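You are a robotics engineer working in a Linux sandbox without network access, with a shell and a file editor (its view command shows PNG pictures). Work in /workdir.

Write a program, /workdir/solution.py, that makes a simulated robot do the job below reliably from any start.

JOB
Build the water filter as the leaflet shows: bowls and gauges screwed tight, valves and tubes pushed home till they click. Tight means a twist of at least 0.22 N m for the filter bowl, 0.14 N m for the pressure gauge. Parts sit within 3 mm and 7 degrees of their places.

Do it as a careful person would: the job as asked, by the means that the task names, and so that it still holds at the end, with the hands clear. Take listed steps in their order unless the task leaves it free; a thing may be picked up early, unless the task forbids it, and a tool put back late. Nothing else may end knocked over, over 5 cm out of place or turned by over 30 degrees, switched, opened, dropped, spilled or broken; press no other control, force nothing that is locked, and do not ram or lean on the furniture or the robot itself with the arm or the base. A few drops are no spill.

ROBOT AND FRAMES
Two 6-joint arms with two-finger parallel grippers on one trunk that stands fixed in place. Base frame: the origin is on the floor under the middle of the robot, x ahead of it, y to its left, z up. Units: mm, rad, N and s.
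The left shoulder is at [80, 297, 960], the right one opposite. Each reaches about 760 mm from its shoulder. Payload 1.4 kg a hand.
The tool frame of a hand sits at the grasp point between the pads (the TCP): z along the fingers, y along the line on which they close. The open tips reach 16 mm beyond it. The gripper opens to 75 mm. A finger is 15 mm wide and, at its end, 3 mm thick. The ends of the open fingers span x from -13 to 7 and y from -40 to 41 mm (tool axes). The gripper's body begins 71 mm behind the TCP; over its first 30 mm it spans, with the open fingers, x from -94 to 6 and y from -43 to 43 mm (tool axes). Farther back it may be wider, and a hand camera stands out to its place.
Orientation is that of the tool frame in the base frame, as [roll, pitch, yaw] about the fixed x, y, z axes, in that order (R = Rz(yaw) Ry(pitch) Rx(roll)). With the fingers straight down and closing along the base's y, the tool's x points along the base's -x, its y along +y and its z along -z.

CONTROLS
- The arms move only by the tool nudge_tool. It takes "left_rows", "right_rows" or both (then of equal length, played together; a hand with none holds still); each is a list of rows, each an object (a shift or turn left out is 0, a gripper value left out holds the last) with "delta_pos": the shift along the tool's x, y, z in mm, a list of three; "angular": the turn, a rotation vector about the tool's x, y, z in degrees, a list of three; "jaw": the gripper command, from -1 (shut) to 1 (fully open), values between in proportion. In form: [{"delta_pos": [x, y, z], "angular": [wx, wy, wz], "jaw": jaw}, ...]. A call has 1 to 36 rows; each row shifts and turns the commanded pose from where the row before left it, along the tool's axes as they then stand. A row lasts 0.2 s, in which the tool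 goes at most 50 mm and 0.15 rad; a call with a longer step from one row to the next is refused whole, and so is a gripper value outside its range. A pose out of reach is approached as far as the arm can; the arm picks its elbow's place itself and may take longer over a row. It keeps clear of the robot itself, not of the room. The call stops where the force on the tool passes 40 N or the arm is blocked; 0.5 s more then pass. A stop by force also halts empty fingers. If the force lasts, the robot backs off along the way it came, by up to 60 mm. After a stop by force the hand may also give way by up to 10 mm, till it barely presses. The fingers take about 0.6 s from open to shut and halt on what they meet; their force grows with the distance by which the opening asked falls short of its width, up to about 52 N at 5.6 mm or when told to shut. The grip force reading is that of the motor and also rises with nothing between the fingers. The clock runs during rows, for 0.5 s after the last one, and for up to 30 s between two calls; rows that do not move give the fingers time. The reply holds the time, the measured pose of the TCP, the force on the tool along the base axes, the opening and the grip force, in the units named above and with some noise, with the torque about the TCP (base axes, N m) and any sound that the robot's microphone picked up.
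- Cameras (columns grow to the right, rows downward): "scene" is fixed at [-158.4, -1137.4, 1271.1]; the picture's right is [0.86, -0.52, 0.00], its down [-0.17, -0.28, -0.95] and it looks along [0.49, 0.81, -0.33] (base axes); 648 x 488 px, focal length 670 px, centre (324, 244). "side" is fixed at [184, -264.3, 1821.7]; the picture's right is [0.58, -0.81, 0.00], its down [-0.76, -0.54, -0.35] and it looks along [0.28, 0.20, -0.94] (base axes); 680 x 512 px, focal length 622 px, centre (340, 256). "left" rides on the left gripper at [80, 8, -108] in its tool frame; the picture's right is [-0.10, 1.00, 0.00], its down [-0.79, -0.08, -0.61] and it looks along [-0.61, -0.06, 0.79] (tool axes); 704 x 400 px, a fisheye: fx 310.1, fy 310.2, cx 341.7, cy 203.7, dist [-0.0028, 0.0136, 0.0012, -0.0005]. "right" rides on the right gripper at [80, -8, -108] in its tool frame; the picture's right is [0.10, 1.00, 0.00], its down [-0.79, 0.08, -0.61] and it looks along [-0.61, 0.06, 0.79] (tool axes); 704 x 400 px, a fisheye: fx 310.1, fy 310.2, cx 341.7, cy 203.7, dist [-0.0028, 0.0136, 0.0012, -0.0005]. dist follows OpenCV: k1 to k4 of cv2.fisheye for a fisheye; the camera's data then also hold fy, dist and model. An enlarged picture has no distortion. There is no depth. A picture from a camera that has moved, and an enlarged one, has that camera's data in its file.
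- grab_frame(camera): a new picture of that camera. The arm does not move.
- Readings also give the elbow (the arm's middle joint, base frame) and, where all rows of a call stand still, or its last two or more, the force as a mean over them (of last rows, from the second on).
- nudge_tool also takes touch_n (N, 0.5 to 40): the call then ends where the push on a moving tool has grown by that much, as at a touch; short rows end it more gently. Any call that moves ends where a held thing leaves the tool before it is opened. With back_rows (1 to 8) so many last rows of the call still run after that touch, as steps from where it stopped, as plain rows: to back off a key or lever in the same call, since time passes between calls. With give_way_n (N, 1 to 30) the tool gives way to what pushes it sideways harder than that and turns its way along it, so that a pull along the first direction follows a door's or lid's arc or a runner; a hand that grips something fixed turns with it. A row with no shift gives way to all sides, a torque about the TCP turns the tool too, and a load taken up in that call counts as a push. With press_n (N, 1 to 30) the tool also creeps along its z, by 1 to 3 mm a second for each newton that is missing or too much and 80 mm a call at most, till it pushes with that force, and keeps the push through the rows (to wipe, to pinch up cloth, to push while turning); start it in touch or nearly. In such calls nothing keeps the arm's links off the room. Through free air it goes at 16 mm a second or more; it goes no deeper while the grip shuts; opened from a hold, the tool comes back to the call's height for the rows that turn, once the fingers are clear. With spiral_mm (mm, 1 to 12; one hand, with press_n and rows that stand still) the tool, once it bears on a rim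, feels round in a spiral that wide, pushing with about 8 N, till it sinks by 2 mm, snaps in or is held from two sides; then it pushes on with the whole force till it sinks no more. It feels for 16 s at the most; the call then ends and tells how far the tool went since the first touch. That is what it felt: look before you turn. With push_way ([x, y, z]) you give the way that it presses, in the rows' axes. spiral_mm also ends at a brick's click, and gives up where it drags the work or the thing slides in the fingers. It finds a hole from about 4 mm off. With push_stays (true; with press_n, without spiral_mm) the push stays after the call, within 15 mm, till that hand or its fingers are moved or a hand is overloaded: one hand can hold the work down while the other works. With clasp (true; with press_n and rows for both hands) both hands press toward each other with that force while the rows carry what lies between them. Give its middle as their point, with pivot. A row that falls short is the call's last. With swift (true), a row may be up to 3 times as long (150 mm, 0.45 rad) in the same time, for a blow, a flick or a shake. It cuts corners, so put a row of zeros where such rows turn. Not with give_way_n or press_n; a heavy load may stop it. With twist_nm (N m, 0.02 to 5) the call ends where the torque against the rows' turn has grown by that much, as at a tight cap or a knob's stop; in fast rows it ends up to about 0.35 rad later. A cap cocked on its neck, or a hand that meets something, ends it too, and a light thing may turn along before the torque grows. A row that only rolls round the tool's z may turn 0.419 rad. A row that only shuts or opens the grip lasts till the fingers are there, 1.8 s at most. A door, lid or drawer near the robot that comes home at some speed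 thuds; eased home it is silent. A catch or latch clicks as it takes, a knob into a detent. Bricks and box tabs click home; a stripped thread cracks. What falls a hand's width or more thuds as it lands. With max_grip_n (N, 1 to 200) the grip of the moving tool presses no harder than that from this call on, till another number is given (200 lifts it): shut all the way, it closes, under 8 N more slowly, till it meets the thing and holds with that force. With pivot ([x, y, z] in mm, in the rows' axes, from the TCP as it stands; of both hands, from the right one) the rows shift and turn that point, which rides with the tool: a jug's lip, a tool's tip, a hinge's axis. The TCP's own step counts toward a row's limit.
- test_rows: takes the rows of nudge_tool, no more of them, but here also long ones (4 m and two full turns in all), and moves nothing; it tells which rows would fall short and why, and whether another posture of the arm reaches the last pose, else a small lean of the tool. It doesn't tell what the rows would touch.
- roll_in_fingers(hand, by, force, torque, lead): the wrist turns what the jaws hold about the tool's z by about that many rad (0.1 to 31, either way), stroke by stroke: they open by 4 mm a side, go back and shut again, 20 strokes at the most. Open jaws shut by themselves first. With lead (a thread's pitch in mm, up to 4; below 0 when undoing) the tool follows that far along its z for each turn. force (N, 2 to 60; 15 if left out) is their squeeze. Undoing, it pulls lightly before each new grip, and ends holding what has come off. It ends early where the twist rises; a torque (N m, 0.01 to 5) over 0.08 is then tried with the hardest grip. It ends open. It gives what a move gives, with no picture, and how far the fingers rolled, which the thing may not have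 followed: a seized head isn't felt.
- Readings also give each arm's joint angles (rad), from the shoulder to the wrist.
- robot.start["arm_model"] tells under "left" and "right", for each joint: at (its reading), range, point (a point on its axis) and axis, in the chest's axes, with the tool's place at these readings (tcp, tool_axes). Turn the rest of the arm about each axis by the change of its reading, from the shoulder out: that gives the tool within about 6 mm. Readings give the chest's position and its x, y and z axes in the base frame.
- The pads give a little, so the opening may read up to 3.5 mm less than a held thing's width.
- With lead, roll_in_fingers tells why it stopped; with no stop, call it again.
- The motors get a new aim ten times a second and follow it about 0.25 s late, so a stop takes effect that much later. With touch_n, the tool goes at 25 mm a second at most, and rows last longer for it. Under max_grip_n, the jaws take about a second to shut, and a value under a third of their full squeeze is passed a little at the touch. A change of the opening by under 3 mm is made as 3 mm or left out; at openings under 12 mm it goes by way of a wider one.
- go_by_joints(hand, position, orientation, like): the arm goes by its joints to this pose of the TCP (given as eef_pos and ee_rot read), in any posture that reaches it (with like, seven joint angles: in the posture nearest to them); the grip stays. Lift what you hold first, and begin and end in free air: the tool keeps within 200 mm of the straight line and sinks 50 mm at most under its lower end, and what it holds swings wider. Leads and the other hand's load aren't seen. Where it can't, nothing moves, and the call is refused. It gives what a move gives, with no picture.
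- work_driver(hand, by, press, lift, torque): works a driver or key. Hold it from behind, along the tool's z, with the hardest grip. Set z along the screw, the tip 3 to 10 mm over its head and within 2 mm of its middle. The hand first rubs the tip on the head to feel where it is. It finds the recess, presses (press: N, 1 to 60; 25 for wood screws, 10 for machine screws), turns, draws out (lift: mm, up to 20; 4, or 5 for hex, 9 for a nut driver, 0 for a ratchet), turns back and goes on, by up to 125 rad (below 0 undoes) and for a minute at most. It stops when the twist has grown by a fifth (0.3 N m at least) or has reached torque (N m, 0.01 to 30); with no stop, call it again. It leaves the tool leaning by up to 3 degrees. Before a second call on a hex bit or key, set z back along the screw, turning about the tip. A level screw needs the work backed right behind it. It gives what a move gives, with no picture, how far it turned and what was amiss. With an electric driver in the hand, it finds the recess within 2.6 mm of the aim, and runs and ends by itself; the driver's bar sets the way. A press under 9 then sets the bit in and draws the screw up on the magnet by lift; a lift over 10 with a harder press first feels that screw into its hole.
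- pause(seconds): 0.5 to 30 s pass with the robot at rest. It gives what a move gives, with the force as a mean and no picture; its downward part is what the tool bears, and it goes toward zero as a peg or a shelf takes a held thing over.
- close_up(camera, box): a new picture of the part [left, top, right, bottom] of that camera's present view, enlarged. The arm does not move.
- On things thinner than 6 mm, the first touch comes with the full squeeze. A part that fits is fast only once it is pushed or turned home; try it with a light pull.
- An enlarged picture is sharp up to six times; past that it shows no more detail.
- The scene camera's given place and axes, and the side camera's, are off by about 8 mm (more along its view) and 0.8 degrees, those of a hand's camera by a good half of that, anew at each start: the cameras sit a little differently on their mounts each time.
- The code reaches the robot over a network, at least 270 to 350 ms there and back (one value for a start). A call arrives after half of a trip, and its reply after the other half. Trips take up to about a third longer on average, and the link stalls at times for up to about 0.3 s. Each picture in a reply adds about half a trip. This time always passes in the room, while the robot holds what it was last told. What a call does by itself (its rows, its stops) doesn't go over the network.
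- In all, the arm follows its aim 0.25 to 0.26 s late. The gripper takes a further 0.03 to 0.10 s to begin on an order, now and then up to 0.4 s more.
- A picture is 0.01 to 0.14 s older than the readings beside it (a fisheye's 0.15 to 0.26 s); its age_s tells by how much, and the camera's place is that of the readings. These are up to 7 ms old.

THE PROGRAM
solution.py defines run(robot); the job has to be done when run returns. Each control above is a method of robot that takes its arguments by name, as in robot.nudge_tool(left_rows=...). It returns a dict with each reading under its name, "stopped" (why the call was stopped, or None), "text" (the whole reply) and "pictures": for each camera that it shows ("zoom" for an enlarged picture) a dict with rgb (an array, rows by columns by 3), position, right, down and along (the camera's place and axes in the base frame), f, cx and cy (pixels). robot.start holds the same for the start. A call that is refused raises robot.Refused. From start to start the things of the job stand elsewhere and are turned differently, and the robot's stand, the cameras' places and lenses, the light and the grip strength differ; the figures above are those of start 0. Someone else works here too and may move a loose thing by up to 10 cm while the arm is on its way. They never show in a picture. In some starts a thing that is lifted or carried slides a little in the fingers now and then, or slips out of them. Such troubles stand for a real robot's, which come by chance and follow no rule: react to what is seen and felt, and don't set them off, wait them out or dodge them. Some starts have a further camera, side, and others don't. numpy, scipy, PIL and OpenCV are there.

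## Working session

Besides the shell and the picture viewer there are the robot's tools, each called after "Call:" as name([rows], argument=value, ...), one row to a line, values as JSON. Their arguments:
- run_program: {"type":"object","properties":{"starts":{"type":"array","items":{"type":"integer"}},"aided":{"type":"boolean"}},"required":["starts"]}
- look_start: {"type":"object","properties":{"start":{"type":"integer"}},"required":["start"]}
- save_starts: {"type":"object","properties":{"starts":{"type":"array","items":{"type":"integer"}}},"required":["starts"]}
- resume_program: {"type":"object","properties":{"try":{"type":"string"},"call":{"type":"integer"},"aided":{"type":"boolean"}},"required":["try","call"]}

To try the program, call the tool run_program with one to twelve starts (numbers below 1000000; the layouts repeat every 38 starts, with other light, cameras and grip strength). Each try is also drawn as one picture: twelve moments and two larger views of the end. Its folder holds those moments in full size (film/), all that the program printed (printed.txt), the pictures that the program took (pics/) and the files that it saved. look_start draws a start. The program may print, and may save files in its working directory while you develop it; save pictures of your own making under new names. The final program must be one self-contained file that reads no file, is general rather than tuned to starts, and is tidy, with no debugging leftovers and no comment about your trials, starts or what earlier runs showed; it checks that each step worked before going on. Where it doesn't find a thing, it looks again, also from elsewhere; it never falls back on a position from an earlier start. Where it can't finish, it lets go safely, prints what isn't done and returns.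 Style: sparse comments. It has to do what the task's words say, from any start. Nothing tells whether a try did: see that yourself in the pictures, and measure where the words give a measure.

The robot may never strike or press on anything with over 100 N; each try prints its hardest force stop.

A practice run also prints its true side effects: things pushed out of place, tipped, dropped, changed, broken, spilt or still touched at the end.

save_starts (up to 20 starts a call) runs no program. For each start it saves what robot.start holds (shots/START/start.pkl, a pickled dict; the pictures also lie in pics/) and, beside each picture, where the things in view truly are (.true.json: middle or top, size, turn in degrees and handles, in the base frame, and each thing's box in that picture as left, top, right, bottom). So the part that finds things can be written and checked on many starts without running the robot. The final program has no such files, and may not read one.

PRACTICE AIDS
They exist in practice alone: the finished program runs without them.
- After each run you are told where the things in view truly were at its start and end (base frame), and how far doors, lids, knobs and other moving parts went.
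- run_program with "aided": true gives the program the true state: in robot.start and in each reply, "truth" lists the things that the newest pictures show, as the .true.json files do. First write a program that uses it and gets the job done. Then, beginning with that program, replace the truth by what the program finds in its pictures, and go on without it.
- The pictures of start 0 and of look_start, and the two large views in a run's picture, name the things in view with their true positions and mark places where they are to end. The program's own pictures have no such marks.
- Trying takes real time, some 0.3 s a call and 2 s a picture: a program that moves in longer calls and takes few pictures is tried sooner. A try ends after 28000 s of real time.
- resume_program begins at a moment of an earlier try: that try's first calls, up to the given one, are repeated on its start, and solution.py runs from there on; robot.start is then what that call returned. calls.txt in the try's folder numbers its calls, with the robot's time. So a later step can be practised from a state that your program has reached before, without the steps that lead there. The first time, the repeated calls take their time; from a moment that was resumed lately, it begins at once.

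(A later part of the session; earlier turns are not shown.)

View /tmp/m.png

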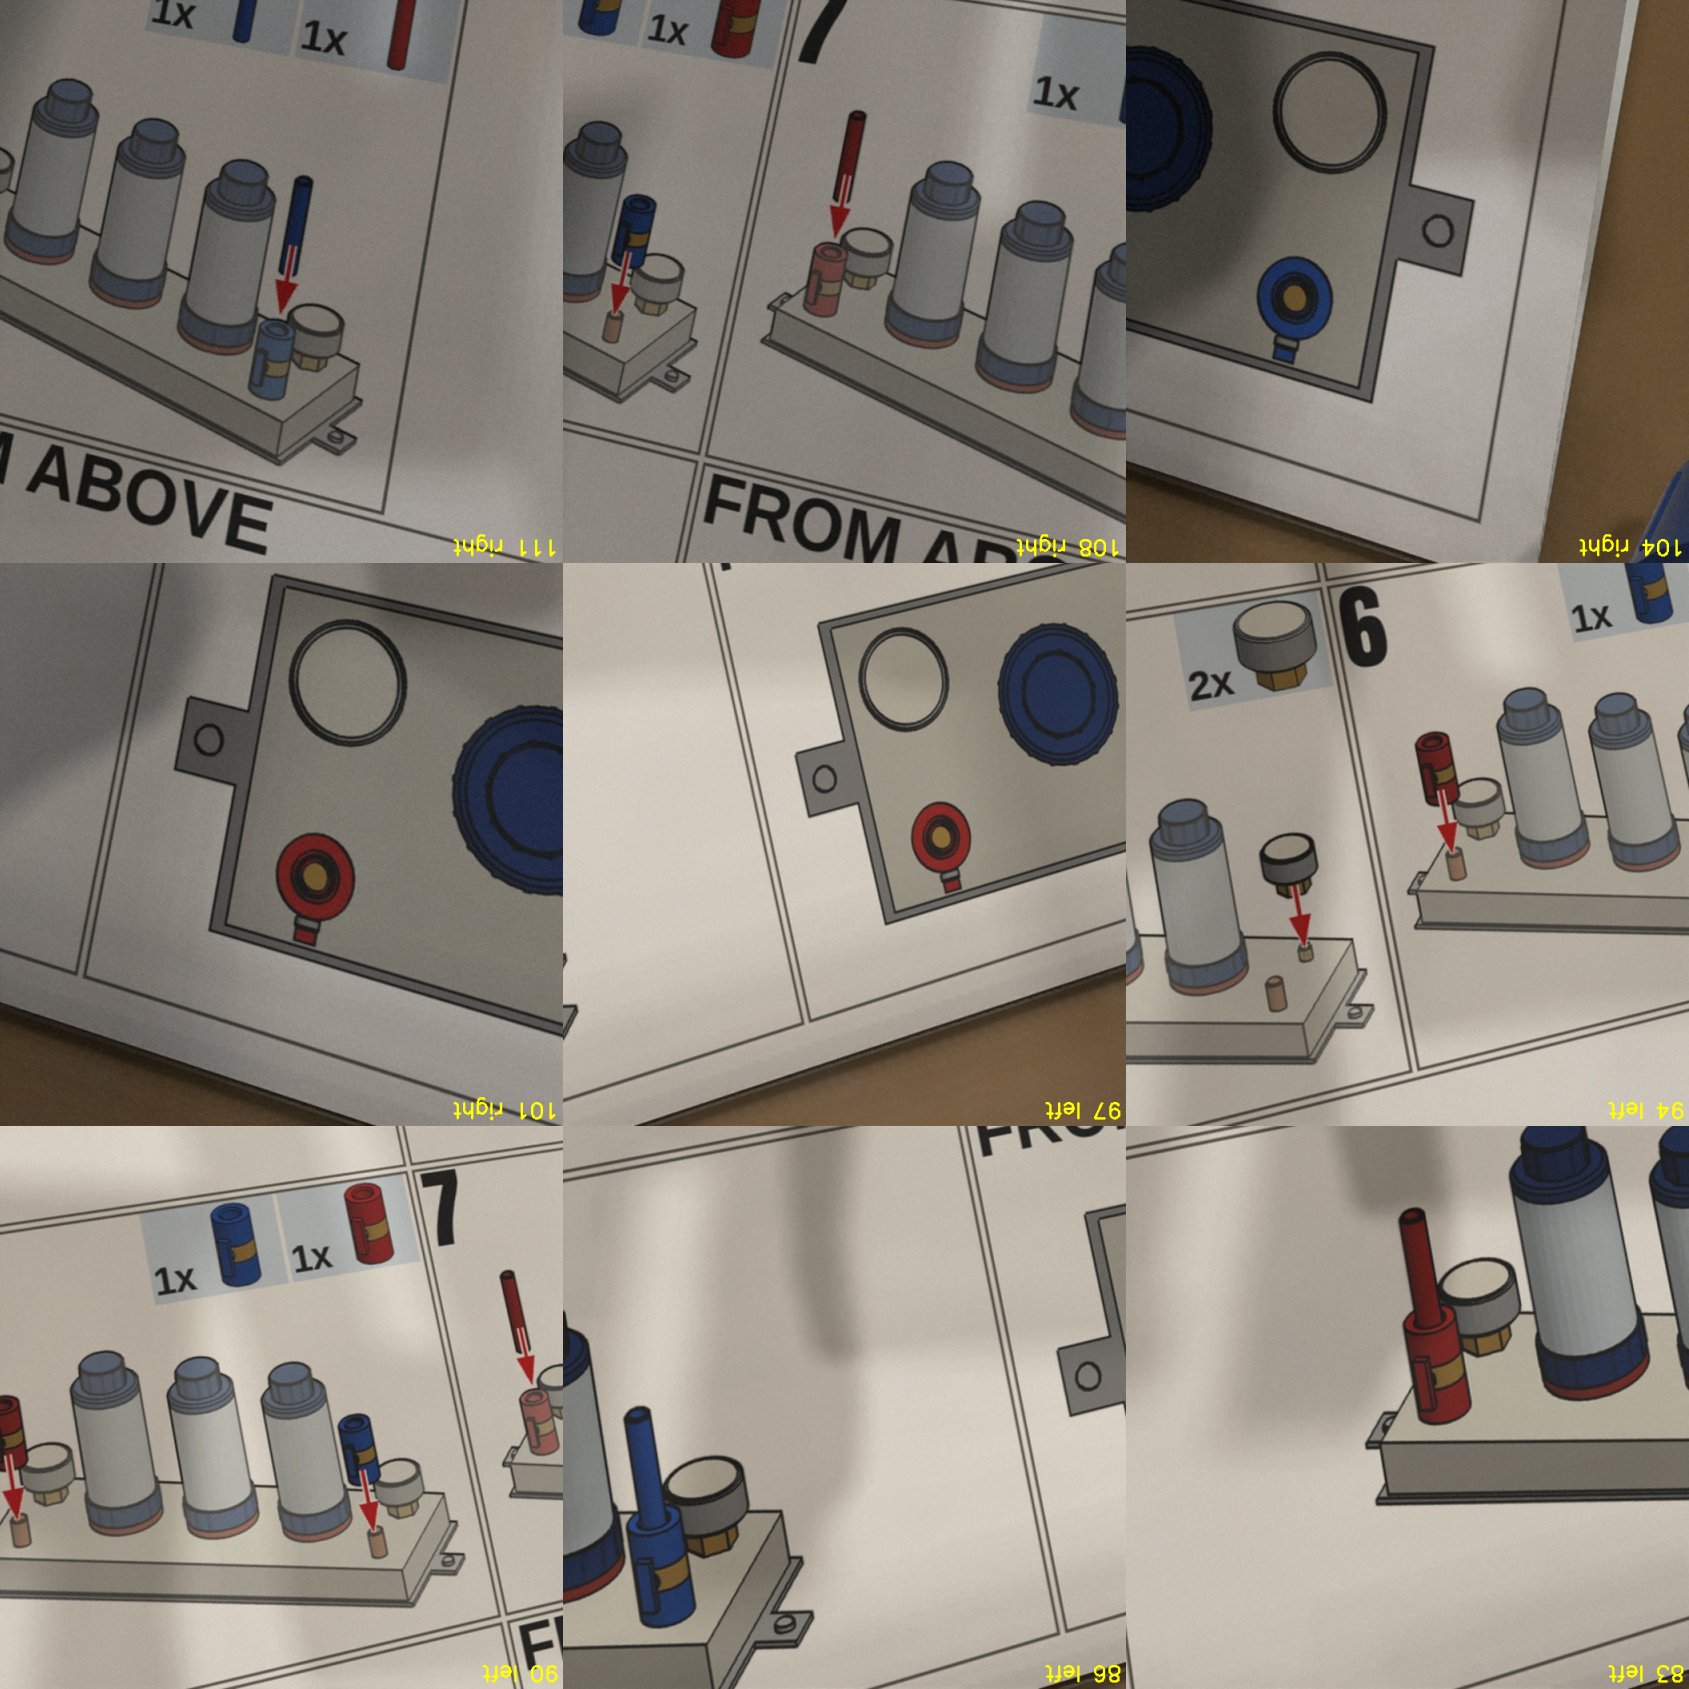

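```bash
cd /workdir/dev; wc -l *.py; cat p0_base.py p1_vision.py
```

```text
    21 a1.py
    23 ba0.py
    19 ba1.py
    10 ba2.py
    21 c1.py
    18 dv.py
     7 e1.py
    36 e2.py
    27 ev.py
     8 f1.py
    27 f2.py
    12 f3.py
    11 f4.py
    42 g3.py
    11 g4.py
    25 g5.py
    32 geo.py
    19 gm.py
    18 gm2.py
    10 gm3.py
    10 gm4.py
   141 hooks.py
    12 k1.py
    38 kc.py
    35 kc2.py
    15 kc_fn.py
    76 kin0.py
   103 p0_base.py
   340 p1_vision.py
    55 p2_kin.py
   150 p3_things.py
   224 p4_arm.py
   315 p5_bench.py
   162 p6_plan.py
   119 p7_hand.py
   135 p8_job.py
    38 pl1.py
    16 pl2.py
     6 pl3.py
    12 pl4.py
     6 pl5.py
     5 q1.py
    18 r1.py
    14 r2.py
    10 rec.py
    22 show.py
     4 sub.py
    10 sv.py
     7 sv2.py
     8 sv3.py
     6 sv4.py
    11 v1.py
    22 v2.py
    12 wb.py
  2554 total
"""Builds the water filter: gaskets, cartridges, bowls, gauges, valves, tubes. Units are mm, rad and N."""
import collections
import contextlib
import copy
import functools
import itertools

import cv2
import numpy as np
from scipy.spatial import ConvexHull
from scipy.spatial.transform import Rotation

DEG = np.pi / 180
X, Y, Z = np.eye(3)
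BENCH_X, BENCH_Y = (-255, 295), (-550, 550)


class Trouble(Exception):
    """A step did not work out; the caller looks again and retries."""


# ---------------------------------------------------------------- poses

def unit(v):
    v = np.asarray(v, float)
    return v / np.maximum(np.linalg.norm(v, axis=-1, keepdims=True), 1e-12)


def norm(v):
    return np.linalg.norm(v, axis=-1)


def wrap(a):
    return (a + np.pi) % (2 * np.pi) - np.pi


def shift(x=0.0, y=0.0, z=0.0):
    p = np.stack(np.broadcast_arrays(x, y, z), -1)
    T = np.tile(np.eye(4), p.shape[:-1] + (1, 1))
    T[..., :3, 3] = p
    return T


def turn(axis, a):
    a = np.asarray(a, float)
    i, j = (axis + 1) % 3, (axis + 2) % 3
    T = np.tile(np.eye(4), a.shape + (1, 1))
    T[..., i, i] = T[..., j, j] = np.cos(a)
    T[..., j, i], T[..., i, j] = np.sin(a), -np.sin(a)
    return T


def rx(a):
    return turn(0, a)


def ry(a):
    return turn(1, a)


def rz(a):
    return turn(2, a)


def inv(T):
    return np.linalg.inv(T)


def apply(T, p):
    return np.asarray(p, float) @ np.swapaxes(T[..., :3, :3], -1, -2) + (T[:3, 3] if T.ndim == 2 else T[..., None, :3, 3])


def motion(d, pivot=(0, 0, 0)):
    """The pose change of a shift d[:3] and a rotation vector d[3:] about the pivot."""
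    T = np.tile(np.eye(4), d.shape[:-1] + (1, 1))
    T[..., :3, :3] = Rotation.from_rotvec(d[..., 3:]).as_matrix()
    T[..., :3, 3] = d[..., :3] + pivot - T[..., :3, :3] @ pivot
    return T


def between(A, B):
    """Shift and rotation vector, in outer axes, that take pose A to pose B."""
    turned = Rotation.from_matrix(B[..., :3, :3] @ np.swapaxes(A[..., :3, :3], -1, -2))
    return np.concatenate([B[..., :3, 3] - A[..., :3, 3], turned.as_rotvec()], -1)


def moved(T, d):
    return motion(np.asarray(d, float), T[:3, 3]) @ T


def spread(mm, deg, axes=None):
    """Covariance of a pose change, from standard deviations along the given axes."""
    S = np.diag(np.r_[np.broadcast_to(mm, 3), np.broadcast_to(deg, 3) * DEG] ** 2.0)
    if axes is None:
        return S
    B = np.kron(np.eye(2), axes[:3, :3])
    return B @ S @ B.T


def grid(*axes):
    return [a.ravel() for a in np.meshgrid(*axes, indexing='ij')]


# ---------------------------------------------------------------- shapes

# log(red / green), log(blue / green), log(brightness)
PAINT = {k: np.array(v) for k, v in dict(
    white=(0, 0, 5.25), steel=(0, 0.02, 4.6), grey=(-0.01, 0.04, 4.9), dark=(0, 0, 3.5), bench=(0.2, -0.23, 4.55),
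    wood=(0.16, -0.27, 4.9), blue=(-0.25, 0.45, 4.15), azure=(-0.42, 0.6, 4.35), red=(1.05, -0.15, 4.1),
    rubber=(0.82, -0.17, 4.4), green=(-0.66, -0.48, 3.9), copper=(0.53, -0.57, 4.25), brass=(0.2, -0.61, 4.6),
    glass=(-0.04, 0.08, 4.35), case=(0.12, -0.19, 4.2), nut=(0.36, -0.95, 3.9),
    paper=(0.03, -0.04, 4.8), any=(0.08, -0.09, 4.6)).items()}
WEIGHT, SHADE, FAINT = np.array([1, 1, 0.25], np.float32), (0.1, -0.05), 0.2


class Rod:
    """A cylinder or ring along z; seen tells how plainly its edges show."""

    def __init__(self, r, z0, z1, paint, at=(0, 0), bore=0.0, seen=1):
        self.r, self.z0, self.z1, self.bore, self.seen = r, z0, z1, bore, seen
        self.at, self.paint = np.array([*at, 0.0]), PAINT[paint]
        self.middle, self.radius = self.at + Z * (z0 + z1) / 2, np.hypot(r, (z1 - z0) / 2)

    def hit(self, eye, rays):
        o = eye - self.at
        a = rays[:, 0] ** 2 + rays[:, 1] ** 2 + 1e-12
        mid = -(rays[:, :2] @ o[:2]) / a
        miss = o[:2] @ o[:2] - a * mid ** 2
        half = np.sqrt(np.maximum(self.r ** 2 - miss, 0) / a)
        ends = (np.array([[self.z0], [self.z1]]) - o[2]) / (rays[:, 2] + 1e-12)
        near, far = np.maximum(mid - half, ends.min(0)), np.minimum(mid + half, ends.max(0))
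        if self.bore:
            half = np.sqrt(np.maximum(self.bore ** 2 - miss, 0) / a)
            near = np.where(abs(near - mid) < half, mid + half, near)
        return np.where((near < far) & (near > 0), near, np.inf)

    def outline(self, eye, step):
        """Points on edges that may show, with their tangents and outward directions."""
        parts = []
        for r, side in ((self.r, 1), (self.bore, -1)):
            if r:
                a = np.linspace(0, 2 * np.pi, int(np.clip(6.3 * r / step, 16, 72)), endpoint=False)
                out = np.c_[np.cos(a), np.sin(a), 0 * a]
                parts += [np.c_[self.at + r * out + z * Z, np.cross(Z, out), side * out] for z in (self.z0, self.z1)]
        o, length = eye - self.at, self.z1 - self.z0
        if norm(o[:2]) > self.r and length > 3:
            n = int(np.clip(length / step, 4, 30))
            z = self.z0 + (np.arange(n)[:, None] + 0.5) / n * length
            for side in (1, -1):
                a = np.arctan2(o[1], o[0]) + side * np.arccos(self.r / norm(o[:2]))
                out = np.array([np.cos(a), np.sin(a), 0])
                parts.append(np.c_[self.at + self.r * out + z * Z, np.tile(np.r_[Z, out], (n, 1))])
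        return np.vstack(parts)

    def gap(self, p):
        a = np.hypot(p[..., 0] - self.at[0], p[..., 1] - self.at[1]) - self.r
        b = np.maximum(self.z0 - p[..., 2], p[..., 2] - self.z1)
        return np.hypot(np.maximum(a, 0), np.maximum(b, 0)) + np.minimum(np.maximum(a, b), 0)


class Block:
    """A convex solid given by its corners."""

    def __init__(self, corners, paint, seen=1):
        c = self.corners = np.array(corners, float)
        hull = ConvexHull(c)
        self.planes = np.unique(hull.equations.round(5), axis=0)
        self.paint, self.seen, self.edges = PAINT[paint], seen, []
        self.middle = c.mean(0)
        self.radius = norm(c - self.middle).max()
        for i, others in enumerate(hull.neighbors):
            for k, j in enumerate(others):
                m, n = hull.equations[[i, j], :3]
                if i < j and m @ n < 0.9999:
                    self.edges.append((*c[np.delete(hull.simplices[i], k)], m, n))

    def hit(self, eye, rays):
        rate = rays @ self.planes[:, :3].T + 1e-12
        t = -(self.planes @ np.r_[eye, 1]) / rate
        near, far = np.where(rate < 0, t, -np.inf).max(1), np.where(rate > 0, t, np.inf).min(1)
        return np.where((near < far) & (near > 0), near, np.inf)

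    def outline(self, eye, step):
        parts = [np.zeros((0, 9))]
        for a, b, m, n in self.edges:
            if ((eye - a) @ m) * ((eye - a) @ n) < 0:
                k = int(np.clip(norm(b - a) / step, 2, 40))
                u = (np.arange(k)[:, None] + 0.5) / k
                parts.append(np.c_[a + u * (b - a), np.tile(np.r_[unit(b - a), m + n], (k, 1))])
        return np.vstack(parts)

    def gap(self, p):
        return (p @ self.planes[:, :3].T + self.planes[:, 3]).max(-1)


def box(x, y, z, paint, seen=1):
    return Block(list(itertools.product(x, y, z)), paint, seen)


class Body:
    """Solids that share one pose; the hull is what must not be touched."""

    def __init__(self, solids, T=None, hull=None):
        self.solids, self.T, self.hull = solids, T, hull or solids
        self.middle = np.mean([s.middle for s in self.hull], 0)
        self.radius = max(norm(s.middle - self.middle) + s.radius for s in self.hull)

    def at(self, T):
        return Body(self.solids, T, self.hull)

    @property
    def centre(self):
        return apply(self.T, self.middle)

    def gap(self, points):
        p = apply(inv(self.T), points)
        return np.min([s.gap(p) for s in self.hull], 0)


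def cast(eye, rays, bodies, ground='bench'):
    """Distance and paint of what each ray meets first, and whether it passes through glass."""
    depth = np.where(rays[:, 2] < 0, (-5 - eye[2]) / np.minimum(rays[:, 2], -1e-6), 1e6)
    end = eye + rays * depth[:, None]
    inside = (end[:, :1] > BENCH_X[0]) & (end[:, :1] < BENCH_X[1]) & (abs(end[:, 1:2]) < BENCH_Y[1])
    paint, glass, depth = np.where(inside, PAINT[ground], PAINT['any']), np.full(len(rays), np.inf), depth + 30
    for body in bodies:
        v = body.centre - eye
        some = np.flatnonzero(v @ v - (rays @ v) ** 2 < body.radius ** 2)
        if len(some):
            o, d = apply(inv(body.T), eye), rays[some] @ body.T[:3, :3]
            for solid in body.solids:
                t = solid.hit(o, d)
                if solid.paint is PAINT['glass']:
                    glass[some] = np.minimum(glass[some], t)
                else:
                    nearer = t < depth[some]
                    depth[some[nearer]], paint[some[nearer]] = t[nearer], solid.paint
    return depth, paint, glass < depth


# ---------------------------------------------------------------- seeing

def tint(rgb):
    v = np.log(rgb + np.float32(8))
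    return np.stack([v[..., 0] - v[..., 1], v[..., 2] - v[..., 1], (v[..., 0] + v[..., 1] + v[..., 2]) / 3], -1)


def sample(image, uv):
    uv = np.ascontiguousarray(uv, np.float32)
    return cv2.remap(image, uv, None, cv2.INTER_LINEAR, borderMode=cv2.BORDER_REPLICATE)


def hue_miss(seen, paint):
    """Squared distance of tints from a paint, whose colour fades in the shade."""
    fade = np.clip(paint[..., 2] - seen[..., 2], 0, 0.65)
    return sum((seen[..., k] - paint[..., k] - fade * (SHADE[k] - paint[..., k])) ** 2 for k in (0, 1))


def likeness(inner, outer, paint, behind):
    """How well (0 to 1) the tints on both sides of an edge fit the expected ones."""
    want, got = ((paint - behind) * WEIGHT).astype(np.float32), (inner - outer) * WEIGHT
    along = np.einsum('...i,...i->...', got, want)
    size = np.sqrt(np.einsum('...i,...i->...', got, got)) + 1e-6
    full, slack = norm(want), (0.14 + 0.3 * norm(paint[..., :2])) ** 2
    # between like paints any step will do
    way = np.where(full < FAINT, 0.7, np.clip(along / (full * size + 1e-9), 0, 1))
    return way * np.minimum(size / (0.55 * np.maximum(full, 0.06)), 1) * np.exp(-hue_miss(inner, paint) / (2 * slack))


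def closeness(seen, paint):
    """How well (0 to 1) tints suit a paint."""
    slack = 0.09 + 0.25 * norm(paint[..., :2])
    return np.exp(-hue_miss(seen, paint) / (2 * slack ** 2) - (seen[..., 2] - paint[..., 2]) ** 2 / 0.9).astype(np.float32)


class Fit:
    """A pose change about a pivot, the share and number of edge points that agree, and its information."""

    def __init__(self, step=np.zeros(6), share=0.0, count=0, info=np.zeros((6, 6)), pull=np.zeros(6)):
        self.step, self.share, self.count, self.info, self.pull = step, share, count, info, pull
        self.strain = step @ (pull - info @ step)


class View:
    """An undistorted picture and the pose of its camera."""

    def __init__(self, picture, T, balance=1.0, ground='bench'):
        self.ground, self.contrast = ground, FAINT
        self.f, self.centre, self.T = picture['f'], np.array([picture['cx'], picture['cy']]), T
        self.rgb, self.balance = cv2.GaussianBlur(picture['rgb'].astype(np.float32), (0, 0), 0.8), 1.0
        self.size = np.array(self.rgb.shape[1::-1])
        self.recolour(balance)

    def recolour(self, gains):
        self.rgb, self.balance = self.rgb * np.float32(gains), self.balance * gains
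        self.tint = tint(self.rgb)

    def pixel(self, points):
        p = apply(inv(self.T), points)
        return self.centre + self.f * p[..., :2] / np.maximum(p[..., 2:], 1.0)

    def shows(self, uv, border=4):
        return np.all((uv > border) & (uv < self.size - 1 - border), -1)

    def rays(self, uv):
        d = (np.asarray(uv, float) - self.centre) / self.f
        return unit(np.concatenate([d, np.ones_like(d[..., :1])], -1) @ self.T[:3, :3].T)

    def on_level(self, uv, z):
        d = self.rays(uv)
        return self.T[:3, 3] + d * (z - self.T[2, 3]) / np.minimum(d[..., 2:], -1e-3)

    def edges(self, bodies, others, spacing=6):
        """The bodies' visible edges: points, outward directions, their paint and the paint behind."""
        eye, rows = self.T[:3, 3], [np.zeros((0, 13))]
        for body in bodies:
            o, R = apply(inv(body.T), eye), body.T[:3, :3]
            for solid in body.solids:
                if solid.seen:
                    e = solid.outline(o, spacing * norm(o - solid.middle) / self.f)
                    rows.append(np.c_[apply(body.T, e[:, :3]), e[:, 3:6] @ R.T, e[:, 6:] @ R.T,
                                      np.tile([*solid.paint, solid.seen], (len(e), 1))])
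        rows = np.vstack(rows)
        points, tangent, out, paint, seen = np.split(rows[self.shows(self.pixel(rows[:, :3]))], [3, 6, 9, 12], 1)
        far = norm(points - eye)
        side = unit(np.cross(points - eye, tangent))
        side *= np.sign(np.sum(side * out, 1))[:, None]
        beside = points + side * np.maximum(0.5, 1.5 * far / self.f)[:, None]
        rays = unit(np.vstack([beside, points - 0.002 * side]) - eye)
        depth, behind, veiled = cast(eye, rays, [*bodies, *others], self.ground)
        depth, behind, veiled = depth.reshape(2, -1), behind[:len(points)], veiled.reshape(2, -1, 1)
        behind = np.where(veiled[0], 0.3 * behind + 0.7 * PAINT['glass'], behind)
        keep = (depth[0] > far - 4) & (depth[1] > far - 3) & ~veiled[1, :, 0] & (norm((paint - behind) * WEIGHT * seen) > self.contrast)
        return points[keep], side[keep], paint[keep], behind[keep]

    def flow(self, points, pivot):
        """Pixel motion of points for small pose changes about the pivot."""
        R = self.T[:3, :3]
        p = (points - self.T[:3, 3]) @ R
        A = (R.T[:2] - p[:, :2, None] / p[:, 2, None, None] * R.T[2]) * (self.f / p[:, 2, None, None])
        return np.concatenate([A, np.cross((points - pivot)[:, None], A)], 2)

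    def match(self, uv, normal, paint, behind, width):
        inner, outer = sample(self.tint, uv - width * normal), sample(self.tint, uv + width * normal)
        return likeness(inner, outer, paint, behind) * self.shows(uv, 1)

    def search(self, bodies, others, pivot, prior):
        """A coarse pose change, found by sampling the prior and narrowing down."""
        points, side, paint, behind = self.edges(bodies, others)
        if len(points) < 10:
            return np.zeros(6)
        rng = np.random.default_rng(0)
        some = rng.permutation(len(points))[:160]
        points, side, paint, behind = points[some], side[some], paint[some], behind[some]
        uv, J = self.pixel(points), self.flow(points, pivot)
        normal = unit(self.pixel(points + 0.1 * side) - uv)
        root = np.linalg.cholesky(prior + 1e-12 * np.eye(6))
        reach = np.sqrt(np.mean(np.sum((J @ root) ** 2, 2)))
        best, scale, count = np.zeros((1, 6)), 1.2, 2500
        while True:
            tries = np.vstack([best, best[rng.integers(len(best), size=count)]
                               + scale * rng.standard_normal((count, 6)) @ root.T])
            at = uv + (tries @ J.reshape(-1, 6).T).reshape(len(tries), -1, 2)
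            score = self.match(at, normal, paint, behind, np.clip(0.4 * reach * scale, 2.5, 10)).mean(1)
            score -= 0.002 * np.sum(np.linalg.solve(root, tries.T) ** 2, 0)
            best, scale, count = tries[np.argsort(-score)[:12]], scale * 0.55, 600
            if reach * scale < 1.5:
                return best[0]

    def offsets(self, points, side, paint, behind, reach):
        """How far (pixels, outward) the picture's edges lie from the expected ones, and how alike they are."""
        uv = self.pixel(points)
        normal = unit(self.pixel(points + 0.1 * side) - uv)
        s = np.arange(-reach - 4, reach + 4.1)
        line, along = uv[:, None] + s[:, None] * normal[:, None], normal[:, None, ::-1] * [1, -1]
        rgb = sum(sample(self.rgb, line + k * along) for k in (-1, 0, 1)) / 3
        t = tint(rgb)
        like = likeness(t[:, 1:-7], t[:, 7:-1], paint[:, None], behind[:, None])
        slope = rgb[:, 2:] - rgb[:, :-2]
        sharp = norm((t[:, 5:-3] - t[:, 3:-5]) * WEIGHT)
        k = np.argmax(like ** 2 * np.sqrt(sharp) * np.exp(-0.5 * (s[4:-4] / reach) ** 2), 1)
        i = np.arange(len(k))
        near = k[:, None] + np.arange(7)
        rise = np.einsum('nkc,nc->nk', slope[i[:, None], near], rgb[i, k + 7] - rgb[i, k + 1])
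        rise = np.maximum(rise - 0.35 * rise.max(1, keepdims=True), 0) + 1e-9
        return np.sum(rise * s[near + 1], 1) / rise.sum(1), like[i, k], normal

    def agreement(self, body, others):
        """How many of the body's edge points should show, and how many do."""
        edges = self.edges([body], others, 3)
        if len(edges[0]) == 0:
            return 0, 0.0
        off, like, _ = self.offsets(*edges, 4)
        return len(off), np.sum(np.minimum(2 * like, 1) * np.exp(-off ** 2 / 6))

    def cover(self, body, others):
        """What share of the body is in view, and how well the colours there suit it."""
        eye, u = self.T[:3, 3], np.linspace(-1, 1, 44)
        ahead = unit(body.centre - eye)
        side = unit(np.cross(ahead, self.T[:3, 1]))
        points = body.centre + body.radius * np.c_[*grid(u, u)] @ [side, np.cross(ahead, side)]
        rays, uv = unit(points - eye), self.pixel(points)
        (own, paint, glass), bare = cast(eye, rays, [body]), cast(eye, rays, [])[0]
        depth, _, veiled = cast(eye, rays, others)
        whole = (own < bare) & ~glass
        shown = whole & (own < depth + 3) & ~veiled & self.shows(uv)
        if shown.sum() < 10:
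            return 0.0, 0.0
        return shown.sum() / whole.sum(), np.minimum(1.5 * closeness(sample(self.tint, uv[None, shown])[0], paint[shown]), 1).mean()

    def unexplained(self, bodies):
        """Where (0 to 1) the picture shows something else than these bodies."""
        seen = self.tint[2::4, 2::4]
        v, u = grid(*(2 + 4.0 * np.arange(n) for n in seen.shape[:2]))
        eye, rays = self.T[:3, 3], self.rays(np.c_[u, v])
        depth, paint, _ = cast(eye, rays, bodies)
        known = (depth < cast(eye, rays, [])[0]) * np.minimum(2 * closeness(seen.reshape(-1, 3), paint), 1)
        return cv2.resize(1 - cv2.dilate(known.reshape(seen.shape[:2]), np.ones((3, 3))), tuple(self.size))

    def fit(self, bodies, others, pivot, prior):
        """The common pose change that lays the bodies' edges onto the picture's."""
        d = self.search(bodies, others, pivot, prior)
        stiff = inv(prior + 1e-12 * np.eye(6))
        for reach in (9, 6, 4, 3):
            change = motion(d, pivot)
            points, side, paint, behind = self.edges([b.at(change @ b.T) for b in bodies], others)
            if len(points) < 10:
                return Fit()
            off, like, normal = self.offsets(points, side, paint, behind, reach)
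            J = np.einsum('ni,nij->nj', normal, self.flow(points, pivot + d[:3]))
            step, swell = np.zeros(6), 0.0
            for soft in np.maximum(reach * np.array([0.6, 0.4, 0.25, 0.2]), 0.7):
                w = (like > 0.25) * like / (1 + ((off - J @ step - swell) / soft) ** 2) ** 2 / 2.0
                # all edges may also seem a little swollen or shrunk
                share = w / (w.sum() + 1 / 0.3 ** 2)
                A = w[:, None] * J - np.outer(share, w @ J)
                step = np.linalg.solve(A.T @ J + stiff, A.T @ off - stiff @ d)
                swell = share @ (off - J @ step)
            d = d + step
        good = (abs(off - J @ step - swell) < 1.3 + 0.2 * self.f / norm(points - self.T[:3, 3])) & (like > 0.35)
        return Fit(d, good.mean(), int(good.sum()), A.T @ J, (A.T @ J + stiff) @ d)
```

```bash
cd /workdir/dev; cat p2_kin.py p3_things.py
```

```text
# ---------------------------------------------------------------- arm geometry

UPPER, FORE, BEND, WRIST, SHOULDER = 264.0, 252.3, 0.2403, 74.0, 20.0
TOOL = np.array([44.0, 0, 166.4])
LOW = np.array([-1.75, -1.5, 0.6, -1.536, -1.53, -2.059])
HIGH = np.array([1.75, 2.0, 3.0, 1.536, 1.53, 2.059])
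AXES = np.array([Z, Y, Y, Y, -X, -Z])
MASSES = [(1, 1.47, (0, 0, 130)), (2, 0.98, (0, 0, 125)), (3, 0.47, (-40, 0, 60)), (4, 0.37, (0, 0, 35)), (5, 0.7, (0, 0, 80))]


def chain(base, q):
    """The six joint frames and the tool frame."""
    q = np.moveaxis(np.asarray(q, float), -1, 0)
    links = [rz(q[0]), shift(SHOULDER) @ ry(q[1]), shift(z=UPPER) @ ry(q[2] - BEND), shift(z=FORE) @ ry(q[3] + BEND),
             shift(z=WRIST) @ rx(-q[4]), rz(-q[5]), shift(*TOOL)]
    return list(itertools.accumulate(links, np.matmul, initial=base))[1:]


def solve(base, T):
    """Joint angles for tool poses; out of reach, those of the stretched arm."""
    T = inv(base) @ T
    w = T[..., :3, 3] - T[..., :3, :3] @ TOOL
    q0 = np.arctan2(w[..., 1], w[..., 0])
    R = rz(-q0) @ T
    pitch = np.arctan2(R[..., 0, 2], R[..., 2, 2]) % (2 * np.pi)
    r, z = norm(w[..., :2]) - SHOULDER - WRIST * np.sin(pitch), w[..., 2] - WRIST * np.cos(pitch)
    elbow = np.arccos(np.clip((r * r + z * z - UPPER ** 2 - FORE ** 2) / (2 * UPPER * FORE), -1, 1))
    q1 = np.arctan2(r, z) - np.arctan2(FORE * np.sin(elbow), UPPER + FORE * np.cos(elbow))
    return np.stack([q0, q1, elbow + BEND, pitch - q1 - elbow - BEND, np.arcsin(np.clip(R[..., 1, 2], -1, 1)),
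                     np.arctan2(-R[..., 1, 0], R[..., 1, 1])], -1)


def slack(q):
    """How far the joints are from their limits."""
    return np.minimum(q - LOW, HIGH - q).min(-1)


def weight_torques(frames):
    return np.array([sum(9.81e-3 * m * np.cross(apply(frames[k], c) - F[:3, 3], -Z) @ F[:3, :3] @ AXES[j]
                         for k, m, c in MASSES if k >= j) for j, F in enumerate(frames[:6])])


def aim(heading, tilt, spin=0.0):
    """A tool orientation: fingers down, then tilted toward the heading with the camera underneath."""
    return rz(heading) @ ry(np.pi - tilt) @ rz(spin)


def camera_mount(side):
    along = unit([-80, -8 * side, 104])
    right = unit(np.array([-0.0985 * side, 1, 0]) - along * (along @ [-0.0985 * side, 1, 0]))
    T = shift(80, 8 * side, -108)
    T[:3, :3] = np.c_[right, np.cross(along, right), along]
    return T


# ---------------------------------------------------------------- the things, in the manifold's frame (z = 0 on the bench)

DECK, NECK_TOP, NOZZLE_TOP, STUB_TOP, STUD_TOP = 30.0, 49.4, 64.5, 49.7, 40.8
NECKS = [(8.5, 80), (8.5, 0), (8.5, -80)]
STUDS = [(29.2, 148), (29.2, -148)]
STUBS = [(-32.7, 148), (-32.7, -148)]

MANIFOLD = Body([box((-55, 55), (-175, 175), (4, DECK), 'white', 0), box((-57.3, 57.3), (-179.5, 179.5), (1, 4), 'steel')]
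                + [box((-12, 12), (y, y * 203 / 175), (0, 7), 'steel', 0) for y in (175, -175)]
                + [Rod(20.7, DECK, NECK_TOP, 'white', p) for p in NECKS]
                + [Rod(5.6, NECK_TOP, NOZZLE_TOP - 1.2, 'blue', p) for p in NECKS]
                + [Rod(6.08, DECK, STUB_TOP, 'copper', p) for p in STUBS]
                + [Rod(4.86, DECK, STUD_TOP - 2, 'brass', p) for p in STUDS], np.eye(4))
LEAFLET = Body([Block([(x, y, z) for y in (-210, 210) for x, z in ((0, 0), (150, 261), (152, 260), (3, 0))], 'white')], None,
               [Block([(x, y, z) for y in (-214, 214) for x, z in ((-4, 0), (148, 265), (205, 265), (205, 0))], 'white')])
WALL = Body([], np.eye(4), [box((BENCH_X[1], 400), (-900, 900), (0, 900), 'any')])
STAND = [box((-150, 40), (-100, 100), (700, 1400), 'any'), box((-150, 190), (-450, 450), (600, 790), 'any')]
RACK = Body([box((-21, 21), (-124, 124), (0, 5), 'wood', 0)]
            + [box((7 * s, 14.5 * s), (-124, 124), (4, 12), 'wood', 0) for s in (1, -1)])
STUMP = Body([Rod(17, 0, 20, 'wood', seen=0)])
HOLDER = Body([box((-50, 50), (-17, 17), (0, 20), 'wood', 0)])


HEADINGS = np.arange(24) * 15 * DEG


class Kind(Body):
    """A sort of part, standing on its z = 0 end.

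    rests: poses in which it can be found, the usual one first; probes: (x, y, z, toward the eye, sideways, weight, paint) to spot it by;
    grips: (height, width, tilts in degrees, how far the grasp point stays short of the axis).
    """

    def __init__(self, name, solids, hull, rests, probes, grips, force=200.0, round=True):
        super().__init__(solids, None, hull)
        self.name, self.rests, self.probes, self.force, self.round = name, rests, probes, force, round
        self.height = max(s.z1 for s in self.hull if isinstance(s, Rod))
        grips = np.array([(h, w, t * DEG, b) for h, w, tilts, b in grips for t in tilts])
        self.levels, self.widths, self.tilts, short = grips.T
        self.grasps = shift(z=self.levels[:, None]) @ aim(HEADINGS, self.tilts[:, None]) @ shift(z=-short[:, None])


def lying(radius, height, roll=0.0):
    return shift(z=radius) @ ry(90 * DEG) @ rz(roll * DEG) @ shift(z=-height / 2)


def disc(r, z, paint, weight=1.0):
    return [(r * np.cos(a), r * np.sin(a), z, 0, 0, weight, paint) for a in np.arange(6) * 60 * DEG]


def flank(r, heights, paint):
    return [(0, 0, z, *probe, paint) for z in heights for probe in ((r, 0, 1), (0, r + 7, -0.4), (0, -r - 7, -0.4))]


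def cartridge(name, paint):
    solids = [Rod(17.5, 0, 5.5, 'grey'), Rod(17.5, 5.5, 80, paint), Rod(17.5, 80, 85, 'grey'), Rod(8.75, 84, 85.1, paint)]
    return Kind(name, solids, [Rod(17.5, 0, 85, paint)], [shift(), lying(17.5, 85)],
                flank(17.5, (15, 30, 45, 60, 72), paint) + disc(13, 85, 'grey'),
                [(68, 35, range(-60, 91, 10), 2), (55, 35, range(-90, 91, 15), 2)])


def valve(name, paint):
    solids = [Rod(13, 0, 18, paint), Rod(13, 18, 30, 'brass'), Rod(13, 30, 48, paint),
              box((-20.2, -17), (-3.4, 3.4), (10.2, 35.8), paint)]
    return Kind(name, solids, [Rod(13, 0, 48, paint), box((-20.5, -12), (-3.6, 3.6), (10, 36), paint)],
                [lying(13, 48, 120), lying(13, 48, -120), shift()], flank(13, (5, 13, 35, 43), paint) + flank(13, [24], 'brass'),
                [(38, 26, range(-60, 71, 10), 5), (40, 26, range(-90, 91, 10), 11), (8, 26, range(110, 251, 20), 11)], round=False)


def tube(name, paint):
    return Kind(name, [Rod(6.25, 0, 75, paint)], None, [shift(z=4), lying(6.25, 75)], flank(6.25, (28, 40, 52, 64, 72), paint),
                [(62, 12.5, range(-60, 91, 10), 3), (62, 12.5, range(-70, 91, 20), 11)])


GASKET = Kind('gasket', [Rod(28, 0, 6, 'rubber', bore=21.9)], None, [shift(z=12), shift()], disc(25, 6, 'rubber') + disc(11, 6, 'rubber', -0.7),
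              [(3, 56, range(0, 51, 5), 10)], force=6.0)
CARTRIDGES = [cartridge('sediment cartridge', 'paper'), cartridge('carbon cartridge', 'dark'),
              cartridge('polishing cartridge', 'green')]
BOWL = Kind('bowl', [Rod(28, 0, 15.7, 'blue', bore=22.2), Rod(24, 15.7, 103.5, 'glass', seen=0), Rod(25.9, 103.5, 107.8, 'blue'),
                     Rod(16.9, 107.8, 127, 'blue')],
            [Rod(28, 0, 15.7, 'blue'), Rod(26, 15.7, 108.5, 'blue'), Rod(17, 108.5, 127, 'blue')], [lying(27, 127), shift()],
            flank(28, (4, 12), 'blue') + flank(17, (114, 123), 'blue') + flank(22, (40, 60, 80), 'glass'),
            [(124, 34, range(-90, 91, 10), 8), (88, 52, range(-100, 101, 10), 3), (64, 52, range(-150, 151, 15), 8),
             (8, 56, range(100, 261, 10), 8)])
GAUGE = Kind('gauge', [Rod(12.2, 0, 14, 'nut'), Rod(18.5, 14, 33.9, 'case', seen=9), Rod(20, 15.5, 32.5, 'case', seen=9),
                       Rod(17.72, 33.95, 34, 'white')], [Rod(13, 0, 14, 'nut'), Rod(20, 14, 34, 'case')], [shift()],
             disc(9, 34, 'white') + disc(27, 34, 'white', -0.7), [(25, 40, range(-50, 66, 5), 4)])
VALVES = [valve('inlet valve', 'red'), valve('outlet valve', 'azure')]
TUBES = [tube('inlet tube', 'red'), tube('outlet tube', 'azure')]


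class Part(Body):
    """One loose part; T is None while its place is not known."""

    def __init__(self, kind):
        super().__init__(kind.solids, None, kind.hull)
        self.kind, self.doubt, self.fitted, self.sure = kind, 0.0, False, kind.round


# ---------------------------------------------------------------- the hand

# z, back edge x, inner and outer y beyond the half opening
FINGER = np.array([(16, -5.8, 0, 2.6), (-10.5, -25.8, 0, 7.2), (-55, -72, 4.7, 25.5)])
FRONT = 6.5


@functools.lru_cache(8)
def hand_body(gap):
    def section(z, back, inner, outer):
        return [(FRONT, inner, z), (FRONT, outer, z), (back, inner, z), (back, inner + 2, z)]
    fingers = [Block((np.array(section(*a) + section(*b)) + Y * gap / 2) * [1, s, 1], 'dark')
               for s in (1, -1) for a, b in zip(FINGER, FINGER[1:])]
    return Body(fingers + [box((-94, 6), (-55, 55), (-100, -56), 'dark', 0)])


@functools.lru_cache(32)
def hand_balls(gap, side):
    """Balls (x, y, z, radius) in the tool frame that cover the hand and its camera."""
    balls = []
    for z in (16, 10, 3, -4, -10.5, -22, -33, -44, -55):
        back, inner, outer = (np.interp(-z, -FINGER[:, 0], FINGER[:, k]) for k in (1, 2, 3))
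        for u in np.linspace(0, 1, min(int((FRONT - back) / 8) + 2, 5)):
            for y in (inner, outer + u * (inner + 2 - outer))[:1 if u == 1 else 2]:
                balls += [(FRONT + u * (back - FRONT), s * (gap / 2 + y), z, 0) for s in (1, -1)]
    balls += [(x, y, -74, 18) for x in (-79, -56, -32, -9) for y in (-39, -13, 13, 39)]
    balls += [(-44, 0, z, 42) for z in (-105, -135, -165)] + [(-85, 0, -166, 36)]
    return np.array(balls + [(80, 8 * side, -108, 21), (88, 8 * side, -119, 21), (45, 0, -108, 14), (15, 0, -105, 18)])


@functools.cache
def part_balls(kind):
    """Points on a part's hull."""
    rings = [(s.r * np.cos(a), s.r * np.sin(a), z, 0) for s in kind.hull if isinstance(s, Rod)
             for z in np.linspace(s.z0, s.z1, int((s.z1 - s.z0) / 25) + 2) for a in np.arange(8) * 45 * DEG]
    return np.array(rings + [(*c, 0) for s in kind.hull if isinstance(s, Block) for c in s.corners])


def clearance(centres, radii, bodies, floor=0.0, far=25.0):
    """For each row of ball centres, the least distance to the bodies and the floor (at most far)."""
    points, size = centres.reshape(-1, 3), np.broadcast_to(radii, centres.shape[:-1]).ravel()
    gap = np.minimum(points[:, 2] - floor - size, far)
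    square, largest = np.einsum('ij,ij->i', points, points), size.max(initial=0)
    for body in bodies:
        c = body.centre
        near = np.flatnonzero(square - 2 * points @ c + c @ c < (body.radius + far + largest) ** 2)
        if len(near):
            gap[near] = np.minimum(gap[near], body.gap(points[near]) - size[near])
    return gap.reshape(centres.shape[:-1]).min(-1)
```

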